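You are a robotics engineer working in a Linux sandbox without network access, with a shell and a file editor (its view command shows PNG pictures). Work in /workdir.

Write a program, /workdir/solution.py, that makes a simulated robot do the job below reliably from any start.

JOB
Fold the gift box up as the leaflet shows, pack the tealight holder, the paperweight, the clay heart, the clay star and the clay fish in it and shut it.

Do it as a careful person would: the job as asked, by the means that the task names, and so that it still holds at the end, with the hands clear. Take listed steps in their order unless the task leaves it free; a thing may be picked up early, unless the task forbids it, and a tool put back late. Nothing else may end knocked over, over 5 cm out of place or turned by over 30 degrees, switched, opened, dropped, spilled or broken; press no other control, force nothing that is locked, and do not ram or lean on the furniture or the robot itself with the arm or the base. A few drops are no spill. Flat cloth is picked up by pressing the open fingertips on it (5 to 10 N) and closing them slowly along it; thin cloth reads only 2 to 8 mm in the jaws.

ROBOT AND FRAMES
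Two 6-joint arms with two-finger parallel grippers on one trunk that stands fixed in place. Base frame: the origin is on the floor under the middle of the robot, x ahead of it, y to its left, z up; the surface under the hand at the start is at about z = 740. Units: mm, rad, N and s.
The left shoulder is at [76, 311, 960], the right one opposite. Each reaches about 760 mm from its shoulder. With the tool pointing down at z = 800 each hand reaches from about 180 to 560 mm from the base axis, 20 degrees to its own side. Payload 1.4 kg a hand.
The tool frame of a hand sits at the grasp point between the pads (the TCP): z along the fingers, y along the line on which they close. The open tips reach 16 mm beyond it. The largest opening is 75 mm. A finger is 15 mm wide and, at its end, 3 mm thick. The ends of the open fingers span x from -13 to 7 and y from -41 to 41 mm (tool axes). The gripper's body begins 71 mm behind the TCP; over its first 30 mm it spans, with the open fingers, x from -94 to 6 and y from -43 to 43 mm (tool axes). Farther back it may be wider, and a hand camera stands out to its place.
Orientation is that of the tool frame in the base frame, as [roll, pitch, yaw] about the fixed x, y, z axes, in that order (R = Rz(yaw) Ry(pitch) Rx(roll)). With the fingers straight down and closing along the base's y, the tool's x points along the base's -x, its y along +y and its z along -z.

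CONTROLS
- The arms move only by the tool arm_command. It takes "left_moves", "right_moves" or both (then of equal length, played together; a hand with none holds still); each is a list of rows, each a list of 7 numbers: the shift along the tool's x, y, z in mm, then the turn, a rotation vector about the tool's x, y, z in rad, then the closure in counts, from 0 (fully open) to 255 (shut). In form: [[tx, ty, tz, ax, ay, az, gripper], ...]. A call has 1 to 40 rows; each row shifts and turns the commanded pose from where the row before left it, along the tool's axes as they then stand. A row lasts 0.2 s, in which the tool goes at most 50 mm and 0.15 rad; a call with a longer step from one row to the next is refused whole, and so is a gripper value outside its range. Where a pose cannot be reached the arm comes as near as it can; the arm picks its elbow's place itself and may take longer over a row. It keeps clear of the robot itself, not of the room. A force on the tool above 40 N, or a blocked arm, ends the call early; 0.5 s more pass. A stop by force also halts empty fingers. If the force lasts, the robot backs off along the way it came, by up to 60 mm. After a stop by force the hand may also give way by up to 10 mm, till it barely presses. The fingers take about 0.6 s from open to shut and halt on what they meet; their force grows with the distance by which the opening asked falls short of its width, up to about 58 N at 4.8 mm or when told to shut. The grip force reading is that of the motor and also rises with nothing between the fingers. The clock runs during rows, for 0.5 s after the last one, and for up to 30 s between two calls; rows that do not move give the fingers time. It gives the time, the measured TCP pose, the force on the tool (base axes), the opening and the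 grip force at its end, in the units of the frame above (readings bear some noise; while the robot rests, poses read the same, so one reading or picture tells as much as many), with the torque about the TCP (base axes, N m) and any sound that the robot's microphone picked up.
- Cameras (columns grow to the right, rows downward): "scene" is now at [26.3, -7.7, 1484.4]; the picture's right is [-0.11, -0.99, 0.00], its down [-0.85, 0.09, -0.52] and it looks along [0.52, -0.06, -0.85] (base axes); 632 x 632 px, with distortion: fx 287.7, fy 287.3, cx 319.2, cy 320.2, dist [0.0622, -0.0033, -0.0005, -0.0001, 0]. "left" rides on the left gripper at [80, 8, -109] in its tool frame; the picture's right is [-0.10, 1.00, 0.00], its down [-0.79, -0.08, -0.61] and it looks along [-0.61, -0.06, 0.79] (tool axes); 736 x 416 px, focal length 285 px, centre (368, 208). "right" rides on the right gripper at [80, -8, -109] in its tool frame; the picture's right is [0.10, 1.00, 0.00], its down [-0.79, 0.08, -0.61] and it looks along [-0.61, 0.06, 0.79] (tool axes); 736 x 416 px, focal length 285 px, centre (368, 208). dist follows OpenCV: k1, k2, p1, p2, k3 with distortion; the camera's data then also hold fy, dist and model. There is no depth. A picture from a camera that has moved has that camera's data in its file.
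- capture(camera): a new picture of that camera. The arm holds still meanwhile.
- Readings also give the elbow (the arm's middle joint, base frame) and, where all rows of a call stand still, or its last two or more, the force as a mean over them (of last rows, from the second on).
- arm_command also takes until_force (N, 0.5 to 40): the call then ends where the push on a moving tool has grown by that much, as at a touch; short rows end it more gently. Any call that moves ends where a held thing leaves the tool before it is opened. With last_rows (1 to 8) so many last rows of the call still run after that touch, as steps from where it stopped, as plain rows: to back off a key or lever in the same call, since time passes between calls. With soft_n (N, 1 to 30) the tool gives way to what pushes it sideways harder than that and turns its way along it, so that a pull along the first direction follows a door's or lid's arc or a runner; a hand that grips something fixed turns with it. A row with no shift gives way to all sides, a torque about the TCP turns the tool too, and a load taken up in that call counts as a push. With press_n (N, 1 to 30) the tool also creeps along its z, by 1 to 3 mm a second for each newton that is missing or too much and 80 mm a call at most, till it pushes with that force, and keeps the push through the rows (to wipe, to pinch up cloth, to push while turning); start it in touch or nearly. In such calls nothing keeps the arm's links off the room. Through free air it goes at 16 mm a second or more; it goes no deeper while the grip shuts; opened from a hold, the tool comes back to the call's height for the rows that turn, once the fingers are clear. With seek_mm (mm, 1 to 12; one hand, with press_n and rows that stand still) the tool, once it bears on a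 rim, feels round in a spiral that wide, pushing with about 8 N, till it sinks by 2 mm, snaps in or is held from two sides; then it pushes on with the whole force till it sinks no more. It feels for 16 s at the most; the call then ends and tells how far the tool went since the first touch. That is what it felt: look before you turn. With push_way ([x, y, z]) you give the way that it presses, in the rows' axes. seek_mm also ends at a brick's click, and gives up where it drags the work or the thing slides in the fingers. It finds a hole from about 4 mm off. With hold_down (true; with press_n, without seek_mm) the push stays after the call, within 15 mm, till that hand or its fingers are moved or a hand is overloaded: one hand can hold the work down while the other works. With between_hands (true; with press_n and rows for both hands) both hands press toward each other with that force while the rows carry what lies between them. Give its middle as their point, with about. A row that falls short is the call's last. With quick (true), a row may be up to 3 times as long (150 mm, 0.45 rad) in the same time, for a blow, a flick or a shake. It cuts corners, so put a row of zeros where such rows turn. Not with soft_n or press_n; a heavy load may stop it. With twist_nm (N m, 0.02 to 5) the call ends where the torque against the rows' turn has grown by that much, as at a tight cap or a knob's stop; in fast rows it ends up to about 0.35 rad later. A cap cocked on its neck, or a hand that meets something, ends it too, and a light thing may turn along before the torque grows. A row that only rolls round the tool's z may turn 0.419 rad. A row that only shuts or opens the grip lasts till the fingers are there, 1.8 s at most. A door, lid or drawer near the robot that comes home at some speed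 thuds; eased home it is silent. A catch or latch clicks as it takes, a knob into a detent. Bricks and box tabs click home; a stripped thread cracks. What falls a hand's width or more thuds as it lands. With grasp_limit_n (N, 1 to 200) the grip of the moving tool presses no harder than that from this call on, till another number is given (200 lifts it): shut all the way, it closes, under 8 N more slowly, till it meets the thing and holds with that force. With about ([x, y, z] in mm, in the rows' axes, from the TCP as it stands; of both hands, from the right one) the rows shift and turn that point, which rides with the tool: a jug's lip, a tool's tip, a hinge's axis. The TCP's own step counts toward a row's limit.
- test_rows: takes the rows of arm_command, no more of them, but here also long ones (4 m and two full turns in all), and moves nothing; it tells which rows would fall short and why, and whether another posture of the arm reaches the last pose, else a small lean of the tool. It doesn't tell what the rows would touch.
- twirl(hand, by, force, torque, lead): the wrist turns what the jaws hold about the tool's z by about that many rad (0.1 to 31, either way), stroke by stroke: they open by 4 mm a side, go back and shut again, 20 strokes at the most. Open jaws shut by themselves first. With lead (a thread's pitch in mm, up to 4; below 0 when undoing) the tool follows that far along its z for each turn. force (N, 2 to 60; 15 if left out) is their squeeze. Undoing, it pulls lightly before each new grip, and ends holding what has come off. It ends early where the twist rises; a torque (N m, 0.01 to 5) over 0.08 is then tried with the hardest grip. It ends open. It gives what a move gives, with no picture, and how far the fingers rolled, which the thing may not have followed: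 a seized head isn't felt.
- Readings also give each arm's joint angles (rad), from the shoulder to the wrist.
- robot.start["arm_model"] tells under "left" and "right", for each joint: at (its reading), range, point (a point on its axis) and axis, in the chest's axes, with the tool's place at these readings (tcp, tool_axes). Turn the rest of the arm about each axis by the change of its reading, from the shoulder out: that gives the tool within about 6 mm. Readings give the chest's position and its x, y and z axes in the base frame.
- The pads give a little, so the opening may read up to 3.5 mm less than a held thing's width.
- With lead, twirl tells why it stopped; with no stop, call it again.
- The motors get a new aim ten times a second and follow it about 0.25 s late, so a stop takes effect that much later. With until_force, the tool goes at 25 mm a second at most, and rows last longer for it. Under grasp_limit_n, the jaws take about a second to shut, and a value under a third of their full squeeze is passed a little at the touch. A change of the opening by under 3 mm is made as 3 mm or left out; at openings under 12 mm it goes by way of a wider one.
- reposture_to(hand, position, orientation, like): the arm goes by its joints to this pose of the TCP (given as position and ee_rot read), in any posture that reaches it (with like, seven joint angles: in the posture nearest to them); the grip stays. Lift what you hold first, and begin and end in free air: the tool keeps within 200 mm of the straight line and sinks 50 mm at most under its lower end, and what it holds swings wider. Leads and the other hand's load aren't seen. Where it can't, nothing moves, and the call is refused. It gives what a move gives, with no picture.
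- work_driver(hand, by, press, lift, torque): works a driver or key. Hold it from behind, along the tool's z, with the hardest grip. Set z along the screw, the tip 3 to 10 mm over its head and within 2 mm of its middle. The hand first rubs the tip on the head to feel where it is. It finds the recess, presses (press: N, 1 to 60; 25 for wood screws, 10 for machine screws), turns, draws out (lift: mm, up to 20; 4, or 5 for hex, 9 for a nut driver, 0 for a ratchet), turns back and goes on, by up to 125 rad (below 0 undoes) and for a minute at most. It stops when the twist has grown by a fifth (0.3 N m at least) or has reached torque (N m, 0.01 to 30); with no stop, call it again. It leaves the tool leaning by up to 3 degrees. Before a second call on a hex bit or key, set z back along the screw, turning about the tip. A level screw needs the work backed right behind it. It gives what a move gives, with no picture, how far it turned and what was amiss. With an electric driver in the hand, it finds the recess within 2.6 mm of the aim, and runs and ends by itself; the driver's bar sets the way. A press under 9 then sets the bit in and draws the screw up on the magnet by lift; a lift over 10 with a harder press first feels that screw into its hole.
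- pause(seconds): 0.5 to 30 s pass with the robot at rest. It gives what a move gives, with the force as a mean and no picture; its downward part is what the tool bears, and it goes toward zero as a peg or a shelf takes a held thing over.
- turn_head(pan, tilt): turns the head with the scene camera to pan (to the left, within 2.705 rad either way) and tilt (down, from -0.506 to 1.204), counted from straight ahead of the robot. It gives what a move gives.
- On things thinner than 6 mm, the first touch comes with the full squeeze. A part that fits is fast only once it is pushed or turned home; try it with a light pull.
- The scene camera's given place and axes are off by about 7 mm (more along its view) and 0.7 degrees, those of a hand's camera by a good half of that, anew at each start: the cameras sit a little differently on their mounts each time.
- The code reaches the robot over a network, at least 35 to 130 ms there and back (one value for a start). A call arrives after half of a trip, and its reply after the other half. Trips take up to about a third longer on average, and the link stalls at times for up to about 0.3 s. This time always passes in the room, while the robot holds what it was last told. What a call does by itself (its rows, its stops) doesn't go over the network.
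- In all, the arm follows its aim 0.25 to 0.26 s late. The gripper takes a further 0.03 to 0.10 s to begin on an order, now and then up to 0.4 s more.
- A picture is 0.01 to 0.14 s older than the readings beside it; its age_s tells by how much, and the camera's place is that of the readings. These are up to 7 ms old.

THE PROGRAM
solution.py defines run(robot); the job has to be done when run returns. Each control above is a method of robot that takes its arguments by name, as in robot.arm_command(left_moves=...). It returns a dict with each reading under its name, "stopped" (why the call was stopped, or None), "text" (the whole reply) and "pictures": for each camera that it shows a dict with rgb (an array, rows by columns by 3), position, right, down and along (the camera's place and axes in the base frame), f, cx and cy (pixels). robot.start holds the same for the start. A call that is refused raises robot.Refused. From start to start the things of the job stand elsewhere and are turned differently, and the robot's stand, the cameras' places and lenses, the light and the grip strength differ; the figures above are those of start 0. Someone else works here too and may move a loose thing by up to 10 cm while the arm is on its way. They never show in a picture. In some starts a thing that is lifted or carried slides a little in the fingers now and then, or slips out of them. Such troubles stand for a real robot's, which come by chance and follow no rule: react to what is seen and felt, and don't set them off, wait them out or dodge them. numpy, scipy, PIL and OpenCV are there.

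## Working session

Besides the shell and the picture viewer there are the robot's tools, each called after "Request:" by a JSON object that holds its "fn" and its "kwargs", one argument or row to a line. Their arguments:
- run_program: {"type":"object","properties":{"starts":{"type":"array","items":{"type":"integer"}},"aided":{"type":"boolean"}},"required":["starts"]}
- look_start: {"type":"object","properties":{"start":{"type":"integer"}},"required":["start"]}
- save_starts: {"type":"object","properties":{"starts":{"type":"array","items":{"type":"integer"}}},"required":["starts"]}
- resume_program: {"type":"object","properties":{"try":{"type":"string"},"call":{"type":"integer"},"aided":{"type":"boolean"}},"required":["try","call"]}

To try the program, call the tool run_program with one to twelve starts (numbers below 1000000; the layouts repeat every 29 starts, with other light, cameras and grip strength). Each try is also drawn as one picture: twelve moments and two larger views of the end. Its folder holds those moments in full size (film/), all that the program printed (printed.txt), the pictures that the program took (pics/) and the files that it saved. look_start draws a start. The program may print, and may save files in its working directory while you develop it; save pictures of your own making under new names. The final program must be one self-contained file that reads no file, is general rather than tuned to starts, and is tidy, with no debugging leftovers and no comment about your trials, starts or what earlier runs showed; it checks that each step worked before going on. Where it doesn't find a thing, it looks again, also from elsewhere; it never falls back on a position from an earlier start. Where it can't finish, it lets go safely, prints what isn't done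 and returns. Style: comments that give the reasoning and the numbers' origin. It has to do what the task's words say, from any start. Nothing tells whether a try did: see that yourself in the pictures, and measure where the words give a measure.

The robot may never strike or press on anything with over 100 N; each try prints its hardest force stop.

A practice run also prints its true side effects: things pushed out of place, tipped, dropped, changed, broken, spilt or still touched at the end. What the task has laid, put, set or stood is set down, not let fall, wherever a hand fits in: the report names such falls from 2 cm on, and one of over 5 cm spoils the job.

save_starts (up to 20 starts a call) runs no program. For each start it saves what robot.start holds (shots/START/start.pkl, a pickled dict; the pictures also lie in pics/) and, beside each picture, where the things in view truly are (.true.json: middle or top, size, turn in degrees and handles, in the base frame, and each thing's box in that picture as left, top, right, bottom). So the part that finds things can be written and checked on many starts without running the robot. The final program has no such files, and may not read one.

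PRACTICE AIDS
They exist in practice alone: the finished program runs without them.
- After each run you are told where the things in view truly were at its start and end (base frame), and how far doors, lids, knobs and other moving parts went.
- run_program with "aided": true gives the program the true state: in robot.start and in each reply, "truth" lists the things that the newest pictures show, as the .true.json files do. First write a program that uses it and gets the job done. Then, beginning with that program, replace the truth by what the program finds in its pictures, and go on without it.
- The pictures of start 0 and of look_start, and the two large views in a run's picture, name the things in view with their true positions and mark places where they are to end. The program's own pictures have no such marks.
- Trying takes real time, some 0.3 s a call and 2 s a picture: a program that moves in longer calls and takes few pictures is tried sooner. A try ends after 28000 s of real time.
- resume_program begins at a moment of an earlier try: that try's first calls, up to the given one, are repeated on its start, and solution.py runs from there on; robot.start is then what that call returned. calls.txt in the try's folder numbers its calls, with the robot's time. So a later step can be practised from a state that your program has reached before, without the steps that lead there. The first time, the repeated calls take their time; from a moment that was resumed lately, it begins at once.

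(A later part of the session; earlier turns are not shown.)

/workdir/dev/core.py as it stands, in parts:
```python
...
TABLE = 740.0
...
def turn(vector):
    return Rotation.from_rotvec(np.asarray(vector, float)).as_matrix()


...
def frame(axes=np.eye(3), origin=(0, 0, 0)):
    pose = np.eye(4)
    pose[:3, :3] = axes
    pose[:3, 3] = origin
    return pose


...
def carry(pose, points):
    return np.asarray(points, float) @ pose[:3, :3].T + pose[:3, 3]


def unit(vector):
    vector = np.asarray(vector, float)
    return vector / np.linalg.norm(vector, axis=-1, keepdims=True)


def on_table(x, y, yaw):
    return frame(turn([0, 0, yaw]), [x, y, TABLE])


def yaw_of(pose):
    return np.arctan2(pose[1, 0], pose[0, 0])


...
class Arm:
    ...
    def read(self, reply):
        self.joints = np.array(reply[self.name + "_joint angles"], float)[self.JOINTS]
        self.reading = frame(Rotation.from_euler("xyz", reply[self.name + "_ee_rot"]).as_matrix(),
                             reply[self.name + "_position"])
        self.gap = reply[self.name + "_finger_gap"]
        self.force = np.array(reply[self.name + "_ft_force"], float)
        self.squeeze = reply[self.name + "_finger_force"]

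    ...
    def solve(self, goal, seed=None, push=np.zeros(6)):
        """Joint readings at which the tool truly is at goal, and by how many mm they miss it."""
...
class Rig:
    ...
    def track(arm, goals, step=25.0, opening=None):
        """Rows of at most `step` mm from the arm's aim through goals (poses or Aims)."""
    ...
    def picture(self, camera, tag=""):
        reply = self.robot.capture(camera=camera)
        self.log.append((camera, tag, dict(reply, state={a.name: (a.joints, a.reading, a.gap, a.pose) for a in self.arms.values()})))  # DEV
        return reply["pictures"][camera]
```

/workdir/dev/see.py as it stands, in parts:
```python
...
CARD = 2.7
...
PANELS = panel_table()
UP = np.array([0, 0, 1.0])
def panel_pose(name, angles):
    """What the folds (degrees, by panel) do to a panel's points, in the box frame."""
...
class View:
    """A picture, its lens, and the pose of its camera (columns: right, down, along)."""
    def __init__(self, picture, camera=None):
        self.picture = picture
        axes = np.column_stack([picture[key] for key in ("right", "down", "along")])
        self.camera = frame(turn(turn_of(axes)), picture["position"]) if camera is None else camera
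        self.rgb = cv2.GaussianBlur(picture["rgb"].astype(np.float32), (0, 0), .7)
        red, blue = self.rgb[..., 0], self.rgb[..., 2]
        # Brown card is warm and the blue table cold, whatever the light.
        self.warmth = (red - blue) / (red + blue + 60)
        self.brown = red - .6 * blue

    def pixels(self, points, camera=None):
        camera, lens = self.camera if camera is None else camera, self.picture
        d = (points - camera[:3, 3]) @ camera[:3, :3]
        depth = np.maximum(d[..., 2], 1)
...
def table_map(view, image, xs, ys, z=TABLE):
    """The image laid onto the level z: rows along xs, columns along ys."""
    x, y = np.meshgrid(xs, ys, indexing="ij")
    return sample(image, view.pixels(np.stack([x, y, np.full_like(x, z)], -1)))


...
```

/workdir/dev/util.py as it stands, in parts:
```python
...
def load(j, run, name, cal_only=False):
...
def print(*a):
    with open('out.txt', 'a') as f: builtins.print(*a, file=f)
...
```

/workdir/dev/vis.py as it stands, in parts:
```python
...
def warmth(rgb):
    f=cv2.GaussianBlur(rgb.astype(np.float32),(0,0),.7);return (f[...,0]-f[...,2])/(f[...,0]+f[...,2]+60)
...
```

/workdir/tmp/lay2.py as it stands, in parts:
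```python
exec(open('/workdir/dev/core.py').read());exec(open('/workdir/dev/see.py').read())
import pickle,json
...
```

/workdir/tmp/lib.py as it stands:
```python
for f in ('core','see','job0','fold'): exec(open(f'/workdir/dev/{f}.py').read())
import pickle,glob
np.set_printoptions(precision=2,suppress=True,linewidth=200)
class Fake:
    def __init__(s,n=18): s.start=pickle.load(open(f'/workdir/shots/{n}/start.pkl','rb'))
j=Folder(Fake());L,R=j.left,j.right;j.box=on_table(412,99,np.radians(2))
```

View /workdir/tmp/m.png

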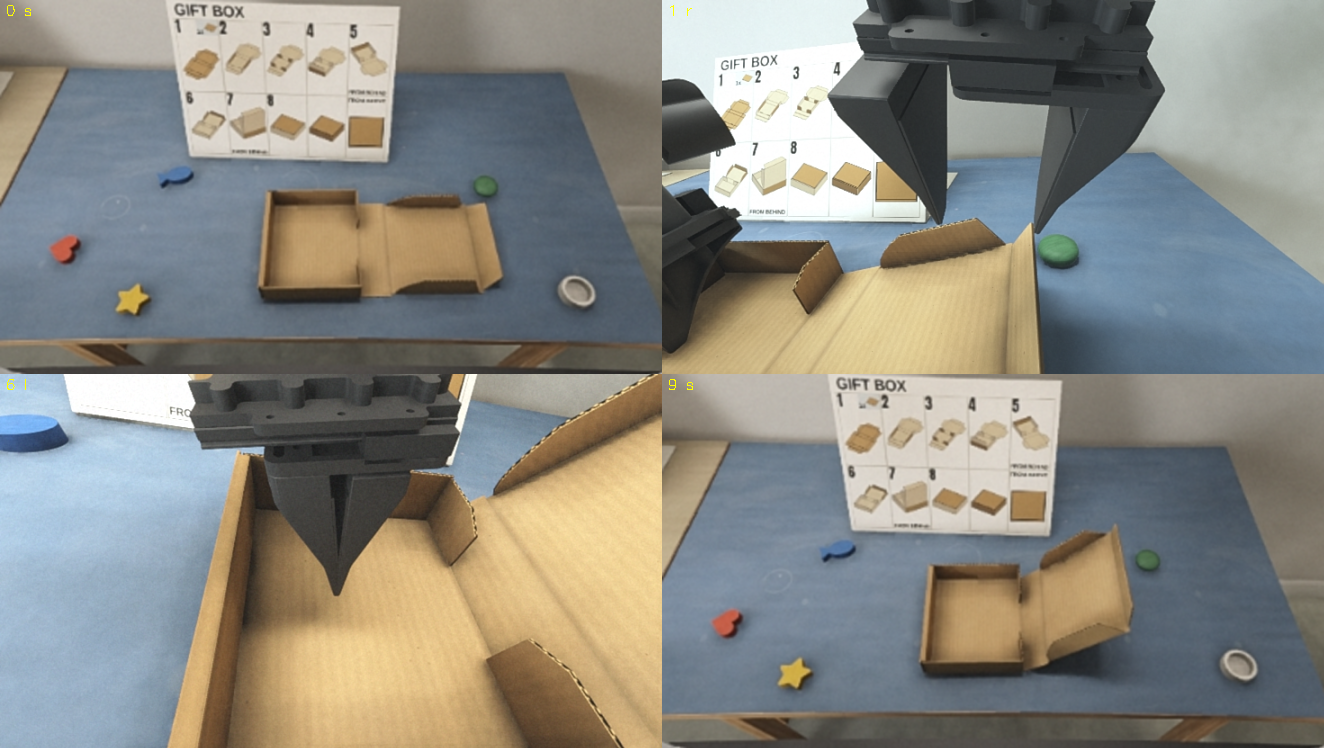

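```bash
cd /workdir
cat > dev/track.py <<'EOF'


class Tracker:
    """Finds the box's pose and folds by drawing it and comparing the drawing with a picture.
    The comparison is on brownness: none on the table, much on lying card, less on standing card."""

    FINE = 3         # the drawing's pixels to one of the picture

    def __init__(self, view, box, angles):
        self.view, self.box, self.angles = view, box, dict(angles)
        self.locate()
        near = view.pixels(np.vstack([carry(self.box, corners) + [dx, dy, dz] for corners in self.solids(self.angles)
                                      for dx, dy, dz in ((-60, -70, 0), (60, 70, 60), (-60, 70, 0), (60, -70, 60))]))
        self.corner = np.maximum(near.min(0).astype(int), 0)
        window = np.s_[self.corner[1]:int(near[:, 1].max()), self.corner[0]:int(near[:, 0].max())]
        card, table = view.card[window], view.table[window]
        floor, cloth = (np.percentile(view.brown[window][mask], share) for mask, share in ((card, 70), (table, 50)))
        self.seen = (view.brown[window] - cloth) / (floor - cloth)
        # The robot, the items and the room say nothing about the box; the blurred rim of the card does.
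        self.known = cv2.erode(cv2.morphologyEx((card | table).astype(np.uint8), cv2.MORPH_CLOSE, np.ones((4, 4))), np.ones((2, 2))) > 0
        self.fine = cv2.resize(self.seen, None, fx=self.FINE, fy=self.FINE)

    @staticmethod
    def solids(angles):
        return [carry(panel_pose(name, angles), np.vstack([panel.corners + side * CARD / 2 * UP for side in (-1, 1)]))
                for name, panel in PANELS.items()]

    def paint(self, view, box, angles, corner, shape):
        """A picture of panel numbers, and how bright each panel is likely to be."""
        labels, solids = np.zeros(shape, np.uint8), [carry(box, solid) for solid in self.solids(angles)]
        eye, shades = view.camera[:3, 3], np.zeros(len(solids) + 1)
        # Seen from above, the higher panel hides the lower, and of two walls the nearer hides the farther.
        for i in np.argsort([solid[:, 2].mean() - .1 * np.linalg.norm((solid.mean(0) - eye)[:2]) * (np.ptp(solid[:, 2]) > 20) for solid in solids]):
            at = (view.pixels(solids[i]) - corner + .5) * self.FINE - .5
            cv2.fillConvexPoly(labels, cv2.convexHull(np.round(at * 16).astype(np.int32)), int(i) + 1, shift=4)
            normal = unit(solids[i][len(solids[i]) // 2] - solids[i][0])
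            shades[i + 1] = .5 + .5 * np.clip(normal[2] * np.sign(normal @ (eye - solids[i][0])), -.3, 1)
        return labels, shades

    def locate(self):
        """Shifts and turns the box to where its outline, as last seen, matches best."""
        cell, half = 4.0, 110
        steps = cell * np.arange(-half - 40, half + 41)
        xs, ys = self.box[0, 3] + steps, self.box[1, 3] + steps
        level = np.nan_to_num(table_map(self.view, self.view.card.astype(np.float32) - self.view.table, xs, ys))
        labels = self.paint(self.view, self.box, self.angles, 0, self.FINE * np.array(self.view.card.shape))[0]
        shape = cv2.resize((labels > 0).astype(np.float32), self.view.card.shape[::-1], interpolation=cv2.INTER_AREA)
        shape = np.nan_to_num(table_map(self.view, shape, xs[40:-40], ys[40:-40]))
        pattern, best = shape - cv2.GaussianBlur(shape, (0, 0), 4), (-np.inf,)
        for degrees in np.arange(-36, 37, 1.5):
            turned = cv2.warpAffine(pattern, cv2.getRotationMatrix2D((half, half), degrees, 1), pattern.shape)
            _, score, _, (column, row) = cv2.minMaxLoc(cv2.matchTemplate(level, turned, cv2.TM_CCORR))
            best = max(best, (score, xs[row + half], ys[column + half], yaw_of(self.box) + np.radians(degrees)))
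        self.box = on_table(*best[1:])

    def misses(self, box, angles, shades=None):
        """The drawing less the picture. Unless given, the panels' shades are drawn toward those seen."""
        labels, likely = self.paint(self.view, box, angles, self.corner, self.fine.shape)
        if shades is None:
            count, total = (np.bincount(labels.ravel(), w, len(likely)) for w in (None, self.fine.ravel()))
            shades = np.clip((total + 300 * likely) / (count + 300), likely - .2, likely + .2) * (likely > 0)
        drawing = cv2.resize(shades.astype(np.float32)[labels], self.seen.shape[::-1], interpolation=cv2.INTER_AREA)
        return (cv2.GaussianBlur(drawing, (0, 0), .95) - self.seen)[self.known], shades

    def cost(self, angles):
        return np.log1p((self.misses(self.box, angles)[0] / .25) ** 2).sum()

    def scan(self, name, angles):
        """Tries a panel at these angles."""
        self.angles = min(({**self.angles, name: angle} for angle in angles), key=self.cost)

    def refine(self, loose):
        """Fits the pose, and the angles of the loose panels, by Gauss-Newton steps."""
        def moved(x):
            return self.box @ frame(turn([0, 0, x[2] / 200]), [x[0], x[1], 0]), \
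                {**self.angles, **{name: self.angles[name] + 1.5 * d for name, d in zip(loose, x[3:])}}

        for _ in range(5):
            miss, shades = self.misses(self.box, self.angles)
            slope = np.array([self.misses(*moved(x), shades)[0] - self.misses(*moved(-x), shades)[0]
                              for x in np.eye(3 + len(loose))]) / 2
            weighted = slope / (1 + (miss / .25) ** 2)
            self.box, self.angles = moved(np.clip(np.linalg.solve(weighted @ slope.T + .01 * np.eye(len(slope)), -weighted @ miss), -4, 4))
        return np.mean(np.abs(miss) > .45)
EOF
python3 - <<'EOF'
s=open('/workdir/dev/see.py').read()
s=s.replace('''        self.brown = red - .6 * blue
''','''        self.brown = red - .6 * blue
        green = self.rgb[..., 1]
        self.card = (self.warmth > .06) & (np.abs(green - .5 * red - .5 * blue) < .27 * (red - blue)) & (blue > .27 * red)
        self.table = (self.warmth < -.06) & (blue > green)
''')
open('/workdir/dev/see.py','w').write(s)
EOF
cat > tmp/t6.py <<'EOF'
exec(open('/workdir/tmp/lib.py').read());exec(open('/workdir/dev/track.py').read())
import time,sys
SHORT = {'right side': 'near side', 'left side': 'far side', 'right front ear': 'near front ear', 'left front ear': 'far front ear', 'right back ear': 'near back ear', 'left back ear': 'far back ear', 'front wall': 'front', 'wall top': 'top', 'inner wall': 'inner', 'back wall': 'back', 'lid': 'lid', 'lid flap': 'flap', 'right lid wing': 'near wing', 'left lid wing': 'far wing'}
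t,d=pickle.load(open(glob.glob('/workdir/runs/007*/state_cal.pkl')[0],'rb'));cam=d['scene_camera']
def case(run,i,ang,loose):
    L=pickle.load(open(glob.glob(f'/workdir/runs/{run}*')[0]+'/log.pkl','rb'));L=[l for l in L if l[0]=='scene']
    r=L[i][2];th={t['name']:t for t in r['truth']};A=dict.fromkeys(PANELS,0.);A.update(ang)
    for k,t in th.items():
        if 'now' in t:A[SHORT[k[9:]]]=t['now']
    b=th.get('gift box',dict(centre=[393,62],yaw=182));B=on_table(b['centre'][0]-1.35,b['centre'][1]+5.95,np.radians(b['yaw']-180))
    t0=time.time();v=View(r['pictures']['scene'],cam);T=Tracker(v,B@on_table(40,-50,.1)@frame(origin=[0,0,-TABLE]),A)
    T.refine([])
    for n in loose:T.scan(n,np.arange(-15,115,4))
    bad=T.refine(loose)
    print(run,i,'dpos',T.box[:2,3]-B[:2,3],'yaw',round(np.degrees(yaw_of(T.box)),1),b['yaw']+180,'bad',round(bad,4),{n:(round(T.angles[n]),round(A[n])) for n in loose},round(time.time()-t0,1))
    lab,sh=T.paint(v,T.box,T.angles,T.corner,T.fine.shape)
    sh=T.misses(T.box,T.angles)[1]
    return np.hstack([T.fine*cv2.resize(T.known*.7+.3,None,fx=3,fy=3),sh[lab]])
if __name__=='__main__':
    F={'near side':89.8,'far side':89.8,'near front ear':89.6,'far front ear':89.6,'near back ear':93.3,'far back ear':88.8,'front':89.5,'top':95,'inner':84,'near wing':99,'far wing':97.6,'flap':48}
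    ims=[case('041',1,{'near side':83,'far side':87.4,'far front ear':-13},['near side','far side','far front ear']),
    case('052',-1,{**F,'near back ear':64.6,'far back ear':60,'top':83,'inner':96},['near back ear','far back ear','near wing','far wing','flap','front']),
    case('058',0,F,['near back ear','far back ear','near wing','far wing','flap','near side','far side']),
    case('058',4,{**F,'back':40.5},['back','lid','flap']),
    case('058',-1,{**F,'back':87.7,'lid':94.6,'flap':85},['back','lid','flap'])]
    w=max(i.shape[1] for i in ims);cv2.imwrite('/workdir/tmp/m.png',cv2.resize(np.clip(np.vstack([np.pad(i,((0,0),(0,w-i.shape[1]))) for i in ims[1:4]])*200,0,255),None,fx=.7,fy=.7))
EOF
python3 tmp/t6.py 2>&1 | tail -12
```

```text
[ WARN:0@6.269] global loadsave.cpp:1063 imwrite_ Unsupported depth image for selected encoder is fallbacked to CV_8U.
041 1 dpos [3.41 0.8 ] yaw 2.5 3.0 bad 0.0311 {'near side': (143, 83), 'far side': (89, 87), 'far front ear': (-10, -13)} 1.0
052 -1 dpos [ 6.86 -2.07] yaw 0.1 1.0 bad 0.037 {'near back ear': (-11, 65), 'far back ear': (68, 60), 'near wing': (75, 99), 'far wing': (100, 98), 'flap': (56, 49), 'front': (86, 90)} 1.4
058 0 dpos [7.12 1.06] yaw 0.2 1.0 bad 0.029 {'near back ear': (-9, 93), 'far back ear': (85, 89), 'near wing': (113, 99), 'far wing': (99, 98), 'flap': (49, 48), 'near side': (88, 90), 'far side': (94, 90)} 1.6
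058 4 dpos [7.3  1.75] yaw 0.1 1.0 bad 0.0666 {'back': (31, 40), 'lid': (16, 6), 'flap': (49, 47)} 0.9
058 -1 dpos [8.96 0.25] yaw 1.6 362 bad 0.0232 {'back': (88, 88), 'lid': (100, 95), 'flap': (53, 85)} 0.7
```

View /workdir/tmp/m.png

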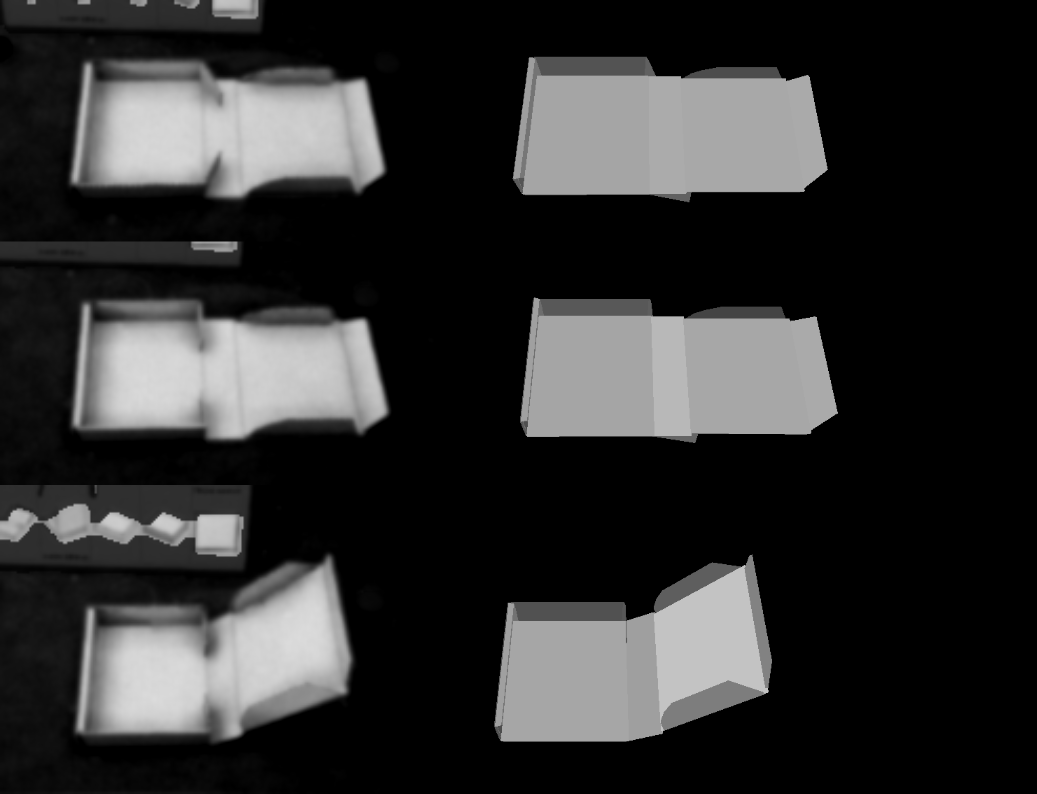

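```bash
cd /workdir && python3 - <<'EOF'
s=open('/workdir/dev/track.py').read()
s=s.replace('''        for i in np.argsort([solid[:, 2].mean() - .1 * np.linalg.norm((solid.mean(0) - eye)[:2]) * (np.ptp(solid[:, 2]) > 20) for solid in solids]):
''','''        middles = np.array([solid.mean(0) for solid in solids])
        for i in np.argsort(middles[:, 2] - .04 * np.linalg.norm((middles - eye)[:, :2], axis=1)):
''')
s=s.replace('''        floor, cloth = (np.percentile(view.brown[window][mask], share) for mask, share in ((card, 70), (table, 50)))
        self.seen = (view.brown[window] - cloth) / (floor - cloth)
''','''        self.seen = sum(weight * (image - np.median(image[table])) / (np.percentile(image[card], 70) - np.median(image[table]))
                        for weight, image in ((WB, view.brown[window]), (1 - WB, view.warmth[window]))).astype(np.float32)
''')
s=s.replace("shades[i + 1] = .5 + .5 * np.clip(","shades[i + 1] = V0 + (1 - V0) * np.clip(")
open('/workdir/dev/track.py','w').write(s)
s=open('/workdir/tmp/t6.py').read()
s=s.replace("import time,sys","import time,sys;WB,V0=map(float,sys.argv[1:3])")
open('/workdir/tmp/t6.py','w').write(s)
EOF
for a in "1 .45" ".6 .6" ".3 .72"; do echo $a; python3 tmp/t6.py $a 2>&1 | grep -v WARN| sed "s/'//g"; done
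```

```text
1 .45
041 1 dpos [1.   0.65] yaw 2.9 3.0 bad 0.0203 {near side: (80, 83), far side: (86, 87), far front ear: (-12, -13)} 0.9
052 -1 dpos [-0.4  -3.29] yaw 1.0 1.0 bad 0.0122 {near back ear: (64, 65), far back ear: (64, 60), near wing: (99, 99), far wing: (95, 98), flap: (59, 49), front: (85, 90)} 1.3
058 0 dpos [-0.58  0.24] yaw 1.4 1.0 bad 0.0056 {near back ear: (93, 93), far back ear: (85, 89), near wing: (98, 99), far wing: (95, 98), flap: (52, 48), near side: (87, 90), far side: (84, 90)} 1.5
058 4 dpos [0.13 0.44] yaw 1.1 1.0 bad 0.0566 {back: (43, 40), lid: (4, 6), flap: (49, 47)} 0.9
058 -1 dpos [2.2  0.24] yaw 1.4 362 bad 0.0055 {back: (88, 88), lid: (98, 95), flap: (53, 85)} 0.7
.6 .6
041 1 dpos [0.88 0.61] yaw 2.9 3.0 bad 0.0269 {near side: (80, 83), far side: (87, 87), far front ear: (-12, -13)} 0.9
052 -1 dpos [-0.36 -1.39] yaw 1.0 1.0 bad 0.012 {near back ear: (60, 65), far back ear: (61, 60), near wing: (96, 99), far wing: (97, 98), flap: (54, 49), front: (87, 90)} 1.3
058 0 dpos [0.18 0.83] yaw 1.2 1.0 bad 0.0042 {near back ear: (89, 93), far back ear: (85, 89), near wing: (95, 99), far wing: (97, 98), flap: (49, 48), near side: (85, 90), far side: (88, 90)} 1.5
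058 4 dpos [0.62 1.13] yaw 1.0 1.0 bad 0.0563 {back: (39, 40), lid: (9, 6), flap: (48, 47)} 0.9
058 -1 dpos [1.36 0.23] yaw 1.6 362 bad 0.0055 {back: (87, 88), lid: (98, 95), flap: (53, 85)} 0.7
.3 .72
041 1 dpos [0.66 0.51] yaw 2.9 3.0 bad 0.0496 {near side: (78, 83), far side: (87, 87), far front ear: (-12, -13)} 1.0
052 -1 dpos [-0.49 -0.18] yaw 1.0 1.0 bad 0.0121 {near back ear: (54, 65), far back ear: (58, 60), near wing: (92, 99), far wing: (98, 98), flap: (50, 49), front: (88, 90)} 1.4
058 0 dpos [0.02 1.13] yaw 1.2 1.0 bad 0.0042 {near back ear: (81, 93), far back ear: (85, 89), near wing: (92, 99), far wing: (98, 98), flap: (48, 48), near side: (83, 90), far side: (90, 90)} 1.7
058 4 dpos [-0.27  1.43] yaw 1.2 1.0 bad 0.0563 {back: (38, 40), lid: (10, 6), flap: (46, 47)} 0.9
058 -1 dpos [ 0.47 -0.47] yaw 1.8 362 bad 0.0055 {back: (87, 88), lid: (95, 95), flap: (56, 85)} 0.7
```

```bash
cd /workdir && sed -i 's/((WB, view.brown\[window\]), (1 - WB, view.warmth\[window\]))/((.6, view.brown[window]), (.4, view.warmth[window]))/; s/V0 + (1 - V0) \*/.6 + .4 */' dev/track.py && cat > tmp/t7.py <<'EOF'
exec(open('/workdir/tmp/lib.py').read())
import json,collections
C=collections.defaultdict(list);tiles=collections.defaultdict(list)
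for n in range(29):
    s=pickle.load(open(f'/workdir/shots/{n}/start.pkl','rb'))
    for cam in ('scene','left','right'):
        v=View(s['pictures'][cam]);T=json.load(open(glob.glob(f'/workdir/shots/{n}/pics/*{cam}.true.json')[0]))
        T=T if isinstance(T,list) else T.get('things',T)
        tab=np.median(v.rgb[v.table],0) if v.table.sum()>2000 else None
        if tab is None: continue
        C['table '+cam[0]].append(tab)
        for t in T:
            if t['name'].startswith('gift') and t['name']!='gift box':continue
            l,tp,r,b=t['box'];p=v.rgb[int(tp):int(b)+1,int(l):int(r)+1];h,w=p.shape[:2]
            if min(h,w)<6: continue
            c=np.median(p[h//2-1:h//2+2,w//2-1:w//2+2].reshape(-1,3),0);C[t['name']].append(np.r_[c,c/tab])
            if cam!='scene' and t['name']!='gift box' and len(tiles[t['name']])<9:
                m=int(max(h,w)*.75);cy,cx=int((tp+b)/2),int((l+r)/2);q=np.pad(s['pictures'][cam]['rgb'],((m,m),(m,m),(0,0)))[cy:cy+2*m,cx:cx+2*m];tiles[t['name']].append(cv2.resize(q,(110,110)))
for k,c in C.items():
    c=np.array(c);print(k,len(c),'rgb',np.percentile(c[:,:3],[10,50,90],axis=0).round().astype(int).tolist())
    f=np.log(c[:,-3:]+1e-3);print('    r/g',np.percentile(f[:,0]-f[:,1],[5,15,50,85,95]),'b/g',np.percentile(f[:,2]-f[:,1],[5,15,50,85,95]),'g',np.percentile(f[:,1],[5,50,95]))
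cv2.imwrite('/workdir/tmp/m.png',np.vstack([np.hstack(t+[t[0]*0]*(9-len(t))) for t in tiles.values()])[...,::-1])
EOF
python3 tmp/t7.py
```

```text
Traceback (most recent call last):
  File "/workdir/tmp/t7.py", line 14, in <module>
    l,tp,r,b=t['box'];p=v.rgb[int(tp):int(b)+1,int(l):int(r)+1];h,w=p.shape[:2]
             ~^^^^^^^
KeyError: 'box'
```

View /workdir/tmp/m.png

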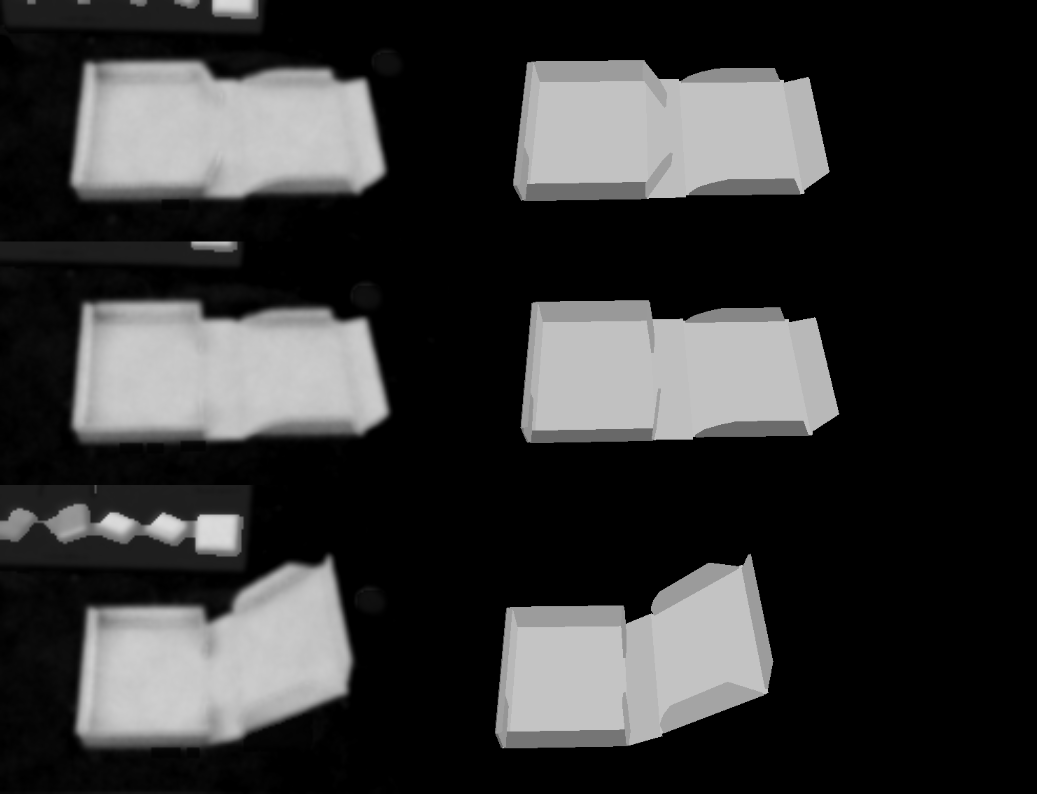

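```bash
cd /workdir && python3 -c "
import json,glob
T=json.load(open(glob.glob('/workdir/shots/3/pics/*scene.true.json')[0]));T=T if isinstance(T,list) else T['things']
print([t for t in T if 'clay' in t['name']][0])" && sed -i "s/t\['box'\]/t[[k for k in t if 'box' in k or 'pix' in k][0]]/" tmp/t7.py && python3 tmp/t7.py
```

```text
{'name': 'clay heart', 'centre': [433.0, 447.0, 748.0], 'size': [51.0, 43.0, 16.0], 'yaw': -18.0, 'tilt': 0, 'foot_top_z': [740.0, 756.0], 'box': [196, 306, 207, 318]}Traceback (most recent call last):
  File "/workdir/tmp/t7.py", line 14, in <module>
    l,tp,r,b=t[[k for k in t if 'box' in k or 'pix' in k][0]];p=v.rgb[int(tp):int(b)+1,int(l):int(r)+1];h,w=p.shape[:2]
               ~~~~~~~~~~~~~~~~~~~~~~~~~~~~~~~~~~~~~~~~~~^^^
IndexError: list index out of range
```

View /workdir/tmp/m.png

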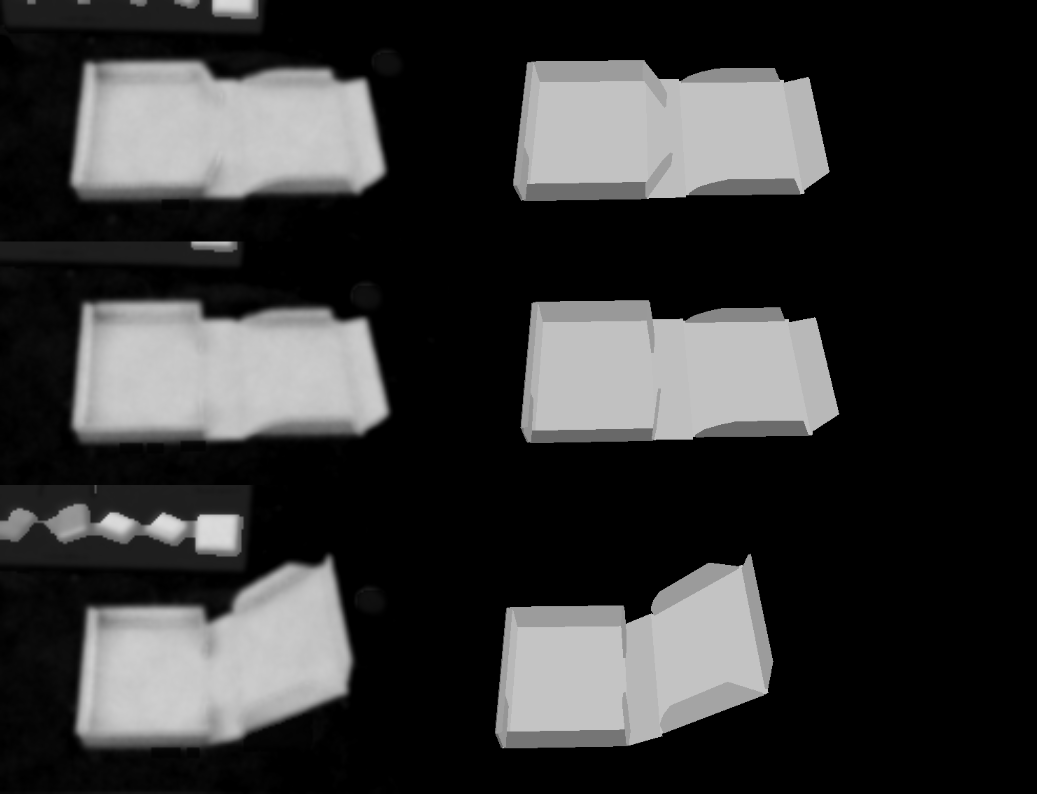

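```bash
cd /workdir && sed -i "s/            l,tp,r,b=t\[\[k for.*\]\[0\]\];/            if 'box' not in t:continue\n            l,tp,r,b=t['box'];/" tmp/t7.py && python3 tmp/t7.py
```

```text
table s 29 rgb [[95, 112, 128], [109, 130, 149], [131, 152, 170]]
    r/g [-0.21 -0.18 -0.16 -0.14 -0.12] b/g [0.08 0.1  0.13 0.17 0.19] g [4.64 4.87 5.05]
gift box 87 rgb [[181, 151, 105], [212, 183, 134], [247, 220, 162]]
    r/g [0.22 0.26 0.31 0.34 0.35] b/g [-0.51 -0.5  -0.46 -0.44 -0.4 ] g [0.04 0.26 0.47]
tealight holder 66 rgb [[151, 147, 137], [183, 176, 164], [219, 210, 197]]
    r/g [0.16 0.17 0.19 0.2  0.2 ] b/g [-0.22 -0.21 -0.2  -0.18 -0.17] g [0.01 0.31 0.44]
paperweight 62 rgb [[75, 102, 75], [95, 134, 95], [118, 159, 122]]
    r/g [-0.21 -0.2  -0.18 -0.15 -0.12] b/g [-0.47 -0.46 -0.44 -0.4  -0.38] g [-0.35  0.    0.18]
clay heart 63 rgb [[189, 90, 70], [219, 110, 85], [247, 126, 99]]
    r/g [0.75 0.8  0.85 0.92 0.96] b/g [-0.42 -0.41 -0.38 -0.35 -0.3 ] g [-0.62 -0.27 -0.05]
clay star 63 rgb [[203, 173, 75], [240, 208, 95], [255, 238, 123]]
    r/g [0.15 0.19 0.28 0.32 0.34] b/g [-1.05 -1.   -0.93 -0.74 -0.36] g [-0.31  0.37  0.6 ]
clay fish 57 rgb [[83, 118, 161], [96, 140, 191], [116, 158, 217]]
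    r/g [-0.27 -0.25 -0.2  -0.15 -0.12] b/g [0.15 0.16 0.19 0.22 0.23] g [-0.34 -0.02  0.17]
table l 29 rgb [[123, 139, 161], [134, 155, 176], [147, 172, 202]]
    r/g [-0.18 -0.18 -0.14 -0.11 -0.1 ] b/g [0.09 0.11 0.12 0.16 0.17] g [4.92 5.04 5.19]
table r 29 rgb [[103, 117, 135], [114, 132, 148], [133, 152, 173]]
    r/g [-0.21 -0.19 -0.15 -0.12 -0.11] b/g [0.09 0.1  0.12 0.16 0.17] g [4.73 4.89 5.04]
```

View /workdir/tmp/m.png

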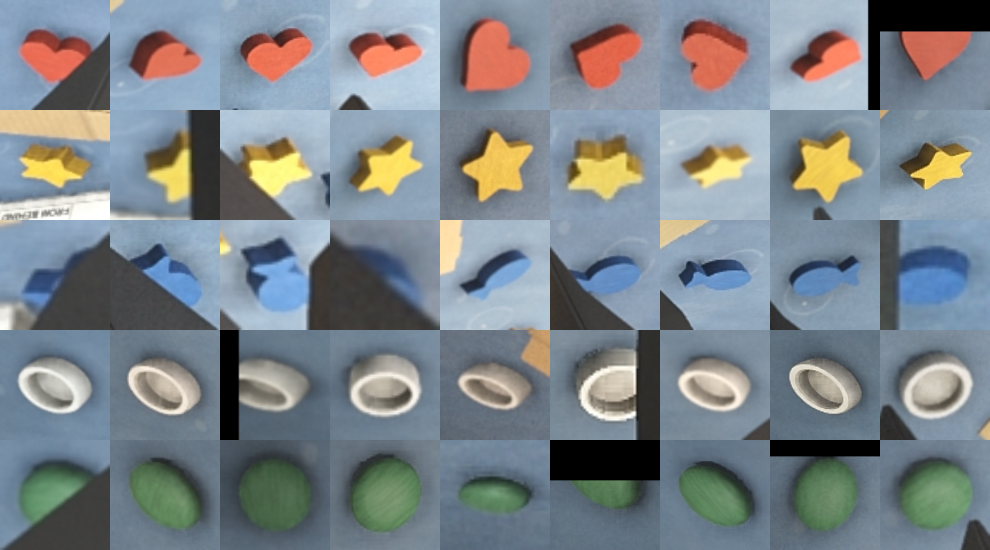

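```bash
cd /workdir && for r in 023 044 045; do echo "## $r"; sed -n '/^def run/,$p' runs/$r*/solution.py | cut -c1-330; done; grep -h "j.pinch" runs/05[01]*/solution.py | cut -c1-300; grep -i "pinch" runs/044*/out.txt runs/05[012]*/out.txt | cut -c1-170 | head
```

```text
## 023
def run(robot):
    j=Folder(Counting(robot));L,R=j.left,j.right;load(j,'007','cal');sync(j)
    for name,ly in (('far side',10),('near side',0)):
        P=PANELS[name];j.pinch(L,P.hinge+[0,25,0],P.out,51,stance(90,0,ly));sync(j,('left',))
    mark(j,'pinched')
    for name,lx in (('near side',-10),('far side',5)):
        P=PANELS[name];plan=j.arc(P.hinge+[0,50,0],P.out,51,stance(90,lx,22),j.angles[name],143)
        j.travel(L,plan[0]);j.nearest=999
        j.brace(R,[(-P.out[0]*x,-60) for x in (0,25,50)],L,plan);sync(j,('left',))
        j.push_over(L,plan,P.out);j.let_go(R);sync(j,('left',));print('nearest',j.nearest);j.park(R)
    j.park(L);sync(j);mark(j,'sides')
    save(j)
## 044
def run(robot):
    j=Front(Counting(robot));L,R=j.left,j.right;load(j,'042','ears');j.loud=('fw','top','iw','ffe','nfe','ns','fs')
    P=PANELS['top'];out=P.out
    def s(tag,w=out): print(tag,j.tip(L,w),L.gap,L.squeeze,' '.join(f'{k}={ang(j).get(k)}' for k in j.loud),th_of(j).get('gift box',{}).get('centre'))
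    j.pinch(L,P.hinge+[-46,0,0],P.out,58,stance(180,0,0),top=28);sync(j,('left',));mark(j,'pinch')
    assert j.angles['top']+j.angles['inner']>6
    under,rise,roll=j.roll_plan()
    j.travel(L,under[0]);j.brace(R,[(0,-45),(-30,-45)],L,under+rise+roll)
    j.move(L,under,12);s('under',-out);mark(j,'under')
    for a in rise: j.move(L,a,8);s(carry(inv(j.box)@a.pose,[0,-a.opening/2,TIP_Z]),-out)
    assert ang(j)['fw']>40
    truth(j,'rise',('left','right'));mark(j,'risen')
    for k,a in enumerate(roll):
        j.move(L,a,5,grasp_limit_n=40);s(k,-out)
        if k in(2,4,6): truth(j,'roll%d'%k,('left','right'))
    mark(j,'rolled')
    j.move(L,[roll[-1]._replace(opening=0)]*5,5);s('shut',-out)
    j.move(L,[a._replace(opening=30,push=np.zeros(6))]*3,5);s('open',-out)
    j.let_go(L,60);sync(j,('left','right'))
    save(j)
## 045
def run(robot):
    j=Front(Counting(robot));L,R=j.left,j.right;load(j,'044','under');j.loud=('fw','top','iw')
    def s(tag): print(tag,j.tip(L,(0,1,0)),L.gap,L.squeeze,' '.join(f'{k}={ang(j).get(k)}' for k in j.loud),th_of(j).get('gift box',{}).get('centre'))
    under,fold,back=j.arc_plan('inner',-5,stance(180,0,28),7,155)
    j.steer(L,fold,most=3.5);truth(j,'folded',('left',));j.take(j.robot.pause(seconds=4))
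    j.move(L,back,14);sync(j,('left',));assert j.angles['top']>20
    under,rise,roll=j.roll_plan()
    j.travel(L,under[0]);mark(j,'creased');j.loud+=('ffe','nfe','fs','ns')
    j.move(L,under,10);s('under')
    j.steer(L,rise,most=3.5);truth(j,'risen',('left','right'));mark(j,'risen')
    j.steer(L,roll,5,most=3.5,grasp_limit_n=40);truth(j,'rolled',('left','right'));mark(j,'rolled')
    j.move(L,[Aim(L.aim,0,L.push)]*5,5);s('shut')
    j.move(L,[Aim(L.aim,30,np.zeros(6))]*3,5);s('open')
    j.let_go(L,60);sync(j,('left','right'))
    save(j)
        P=PANELS[name];j.pinch(R,P.hinge,P.out,42.8,stance(270,lx,0));sync(j,('right',))
    P=PANELS['flap'];j.pinch(R,P.hinge,P.out,43.4,stance(180,0,0));sync(j,('right',))
        P=PANELS[name];j.pinch(R,P.hinge,P.out,42.8,stance(270,lx,0));sync(j,('right',))
    P=PANELS['flap'];j.pinch(R,P.hinge,P.out,43.4,stance(180,0,0));sync(j,('right',))
runs/044_start18/out.txt:pinch 9.299999999999997 11.5 [-45.3 134.9  -0.1] [-45.3 202.1  -2.4] [ 1.5 -0.1 22.7]
runs/044_start18/out.txt:MARK pinch 425.2 call 145
runs/051_start18/out.txt:pinch 9.600000000000001 0.1 [-127.8 -255.7    2.2] [-179.8 -256.8    8.1] [-0.9  0.3 12. ]
runs/051_start18/out.txt:pinch -9.699999999999996 1.2 [ -97.7 -238.1    0.4] [-130.7 -238.2   -1. ] [-0.4 -0.6 27.3]
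runs/051_start18/out.txt:pinch -9.799999999999997 1.2 [ -96.5 -237.7    0.1] [-129.5 -237.8   -1.5] [-0.9 -0.5 28.1]
runs/051_start18/out.txt:pinch -9.5 1.2 [ -94.3 -236.9    0.6] [-127.6 -237.    -1.1] [-1.2 -0.1 25.9]
runs/051_start18/out.txt:pinch -7.299999999999997 0.8 [ -94.1 -236.6    0.5] [-129.5 -236.8   -1.3] [ 0.7 -0.5 25.5]
runs/051_start18/out.txt:pinch -8.899999999999999 2.5 [ 108.1 -227.2   -0.6] [ 141.9 -227.1   -3.3] [-3.3 -1.2 25.5]
runs/051_start18/out.txt:pinch -9.5 1.0 [ 109.7 -228.1   -1.4] [ 142.9 -227.7   -3.9] [ 0.9  0.7 25.6]
runs/051_start18/out.txt:pinch -9.399999999999999 3.7 [ 110.  -229.4   -0.8] [ 143.3 -229.3   -3.2] [ 0.3 -0.5 25.8]
```

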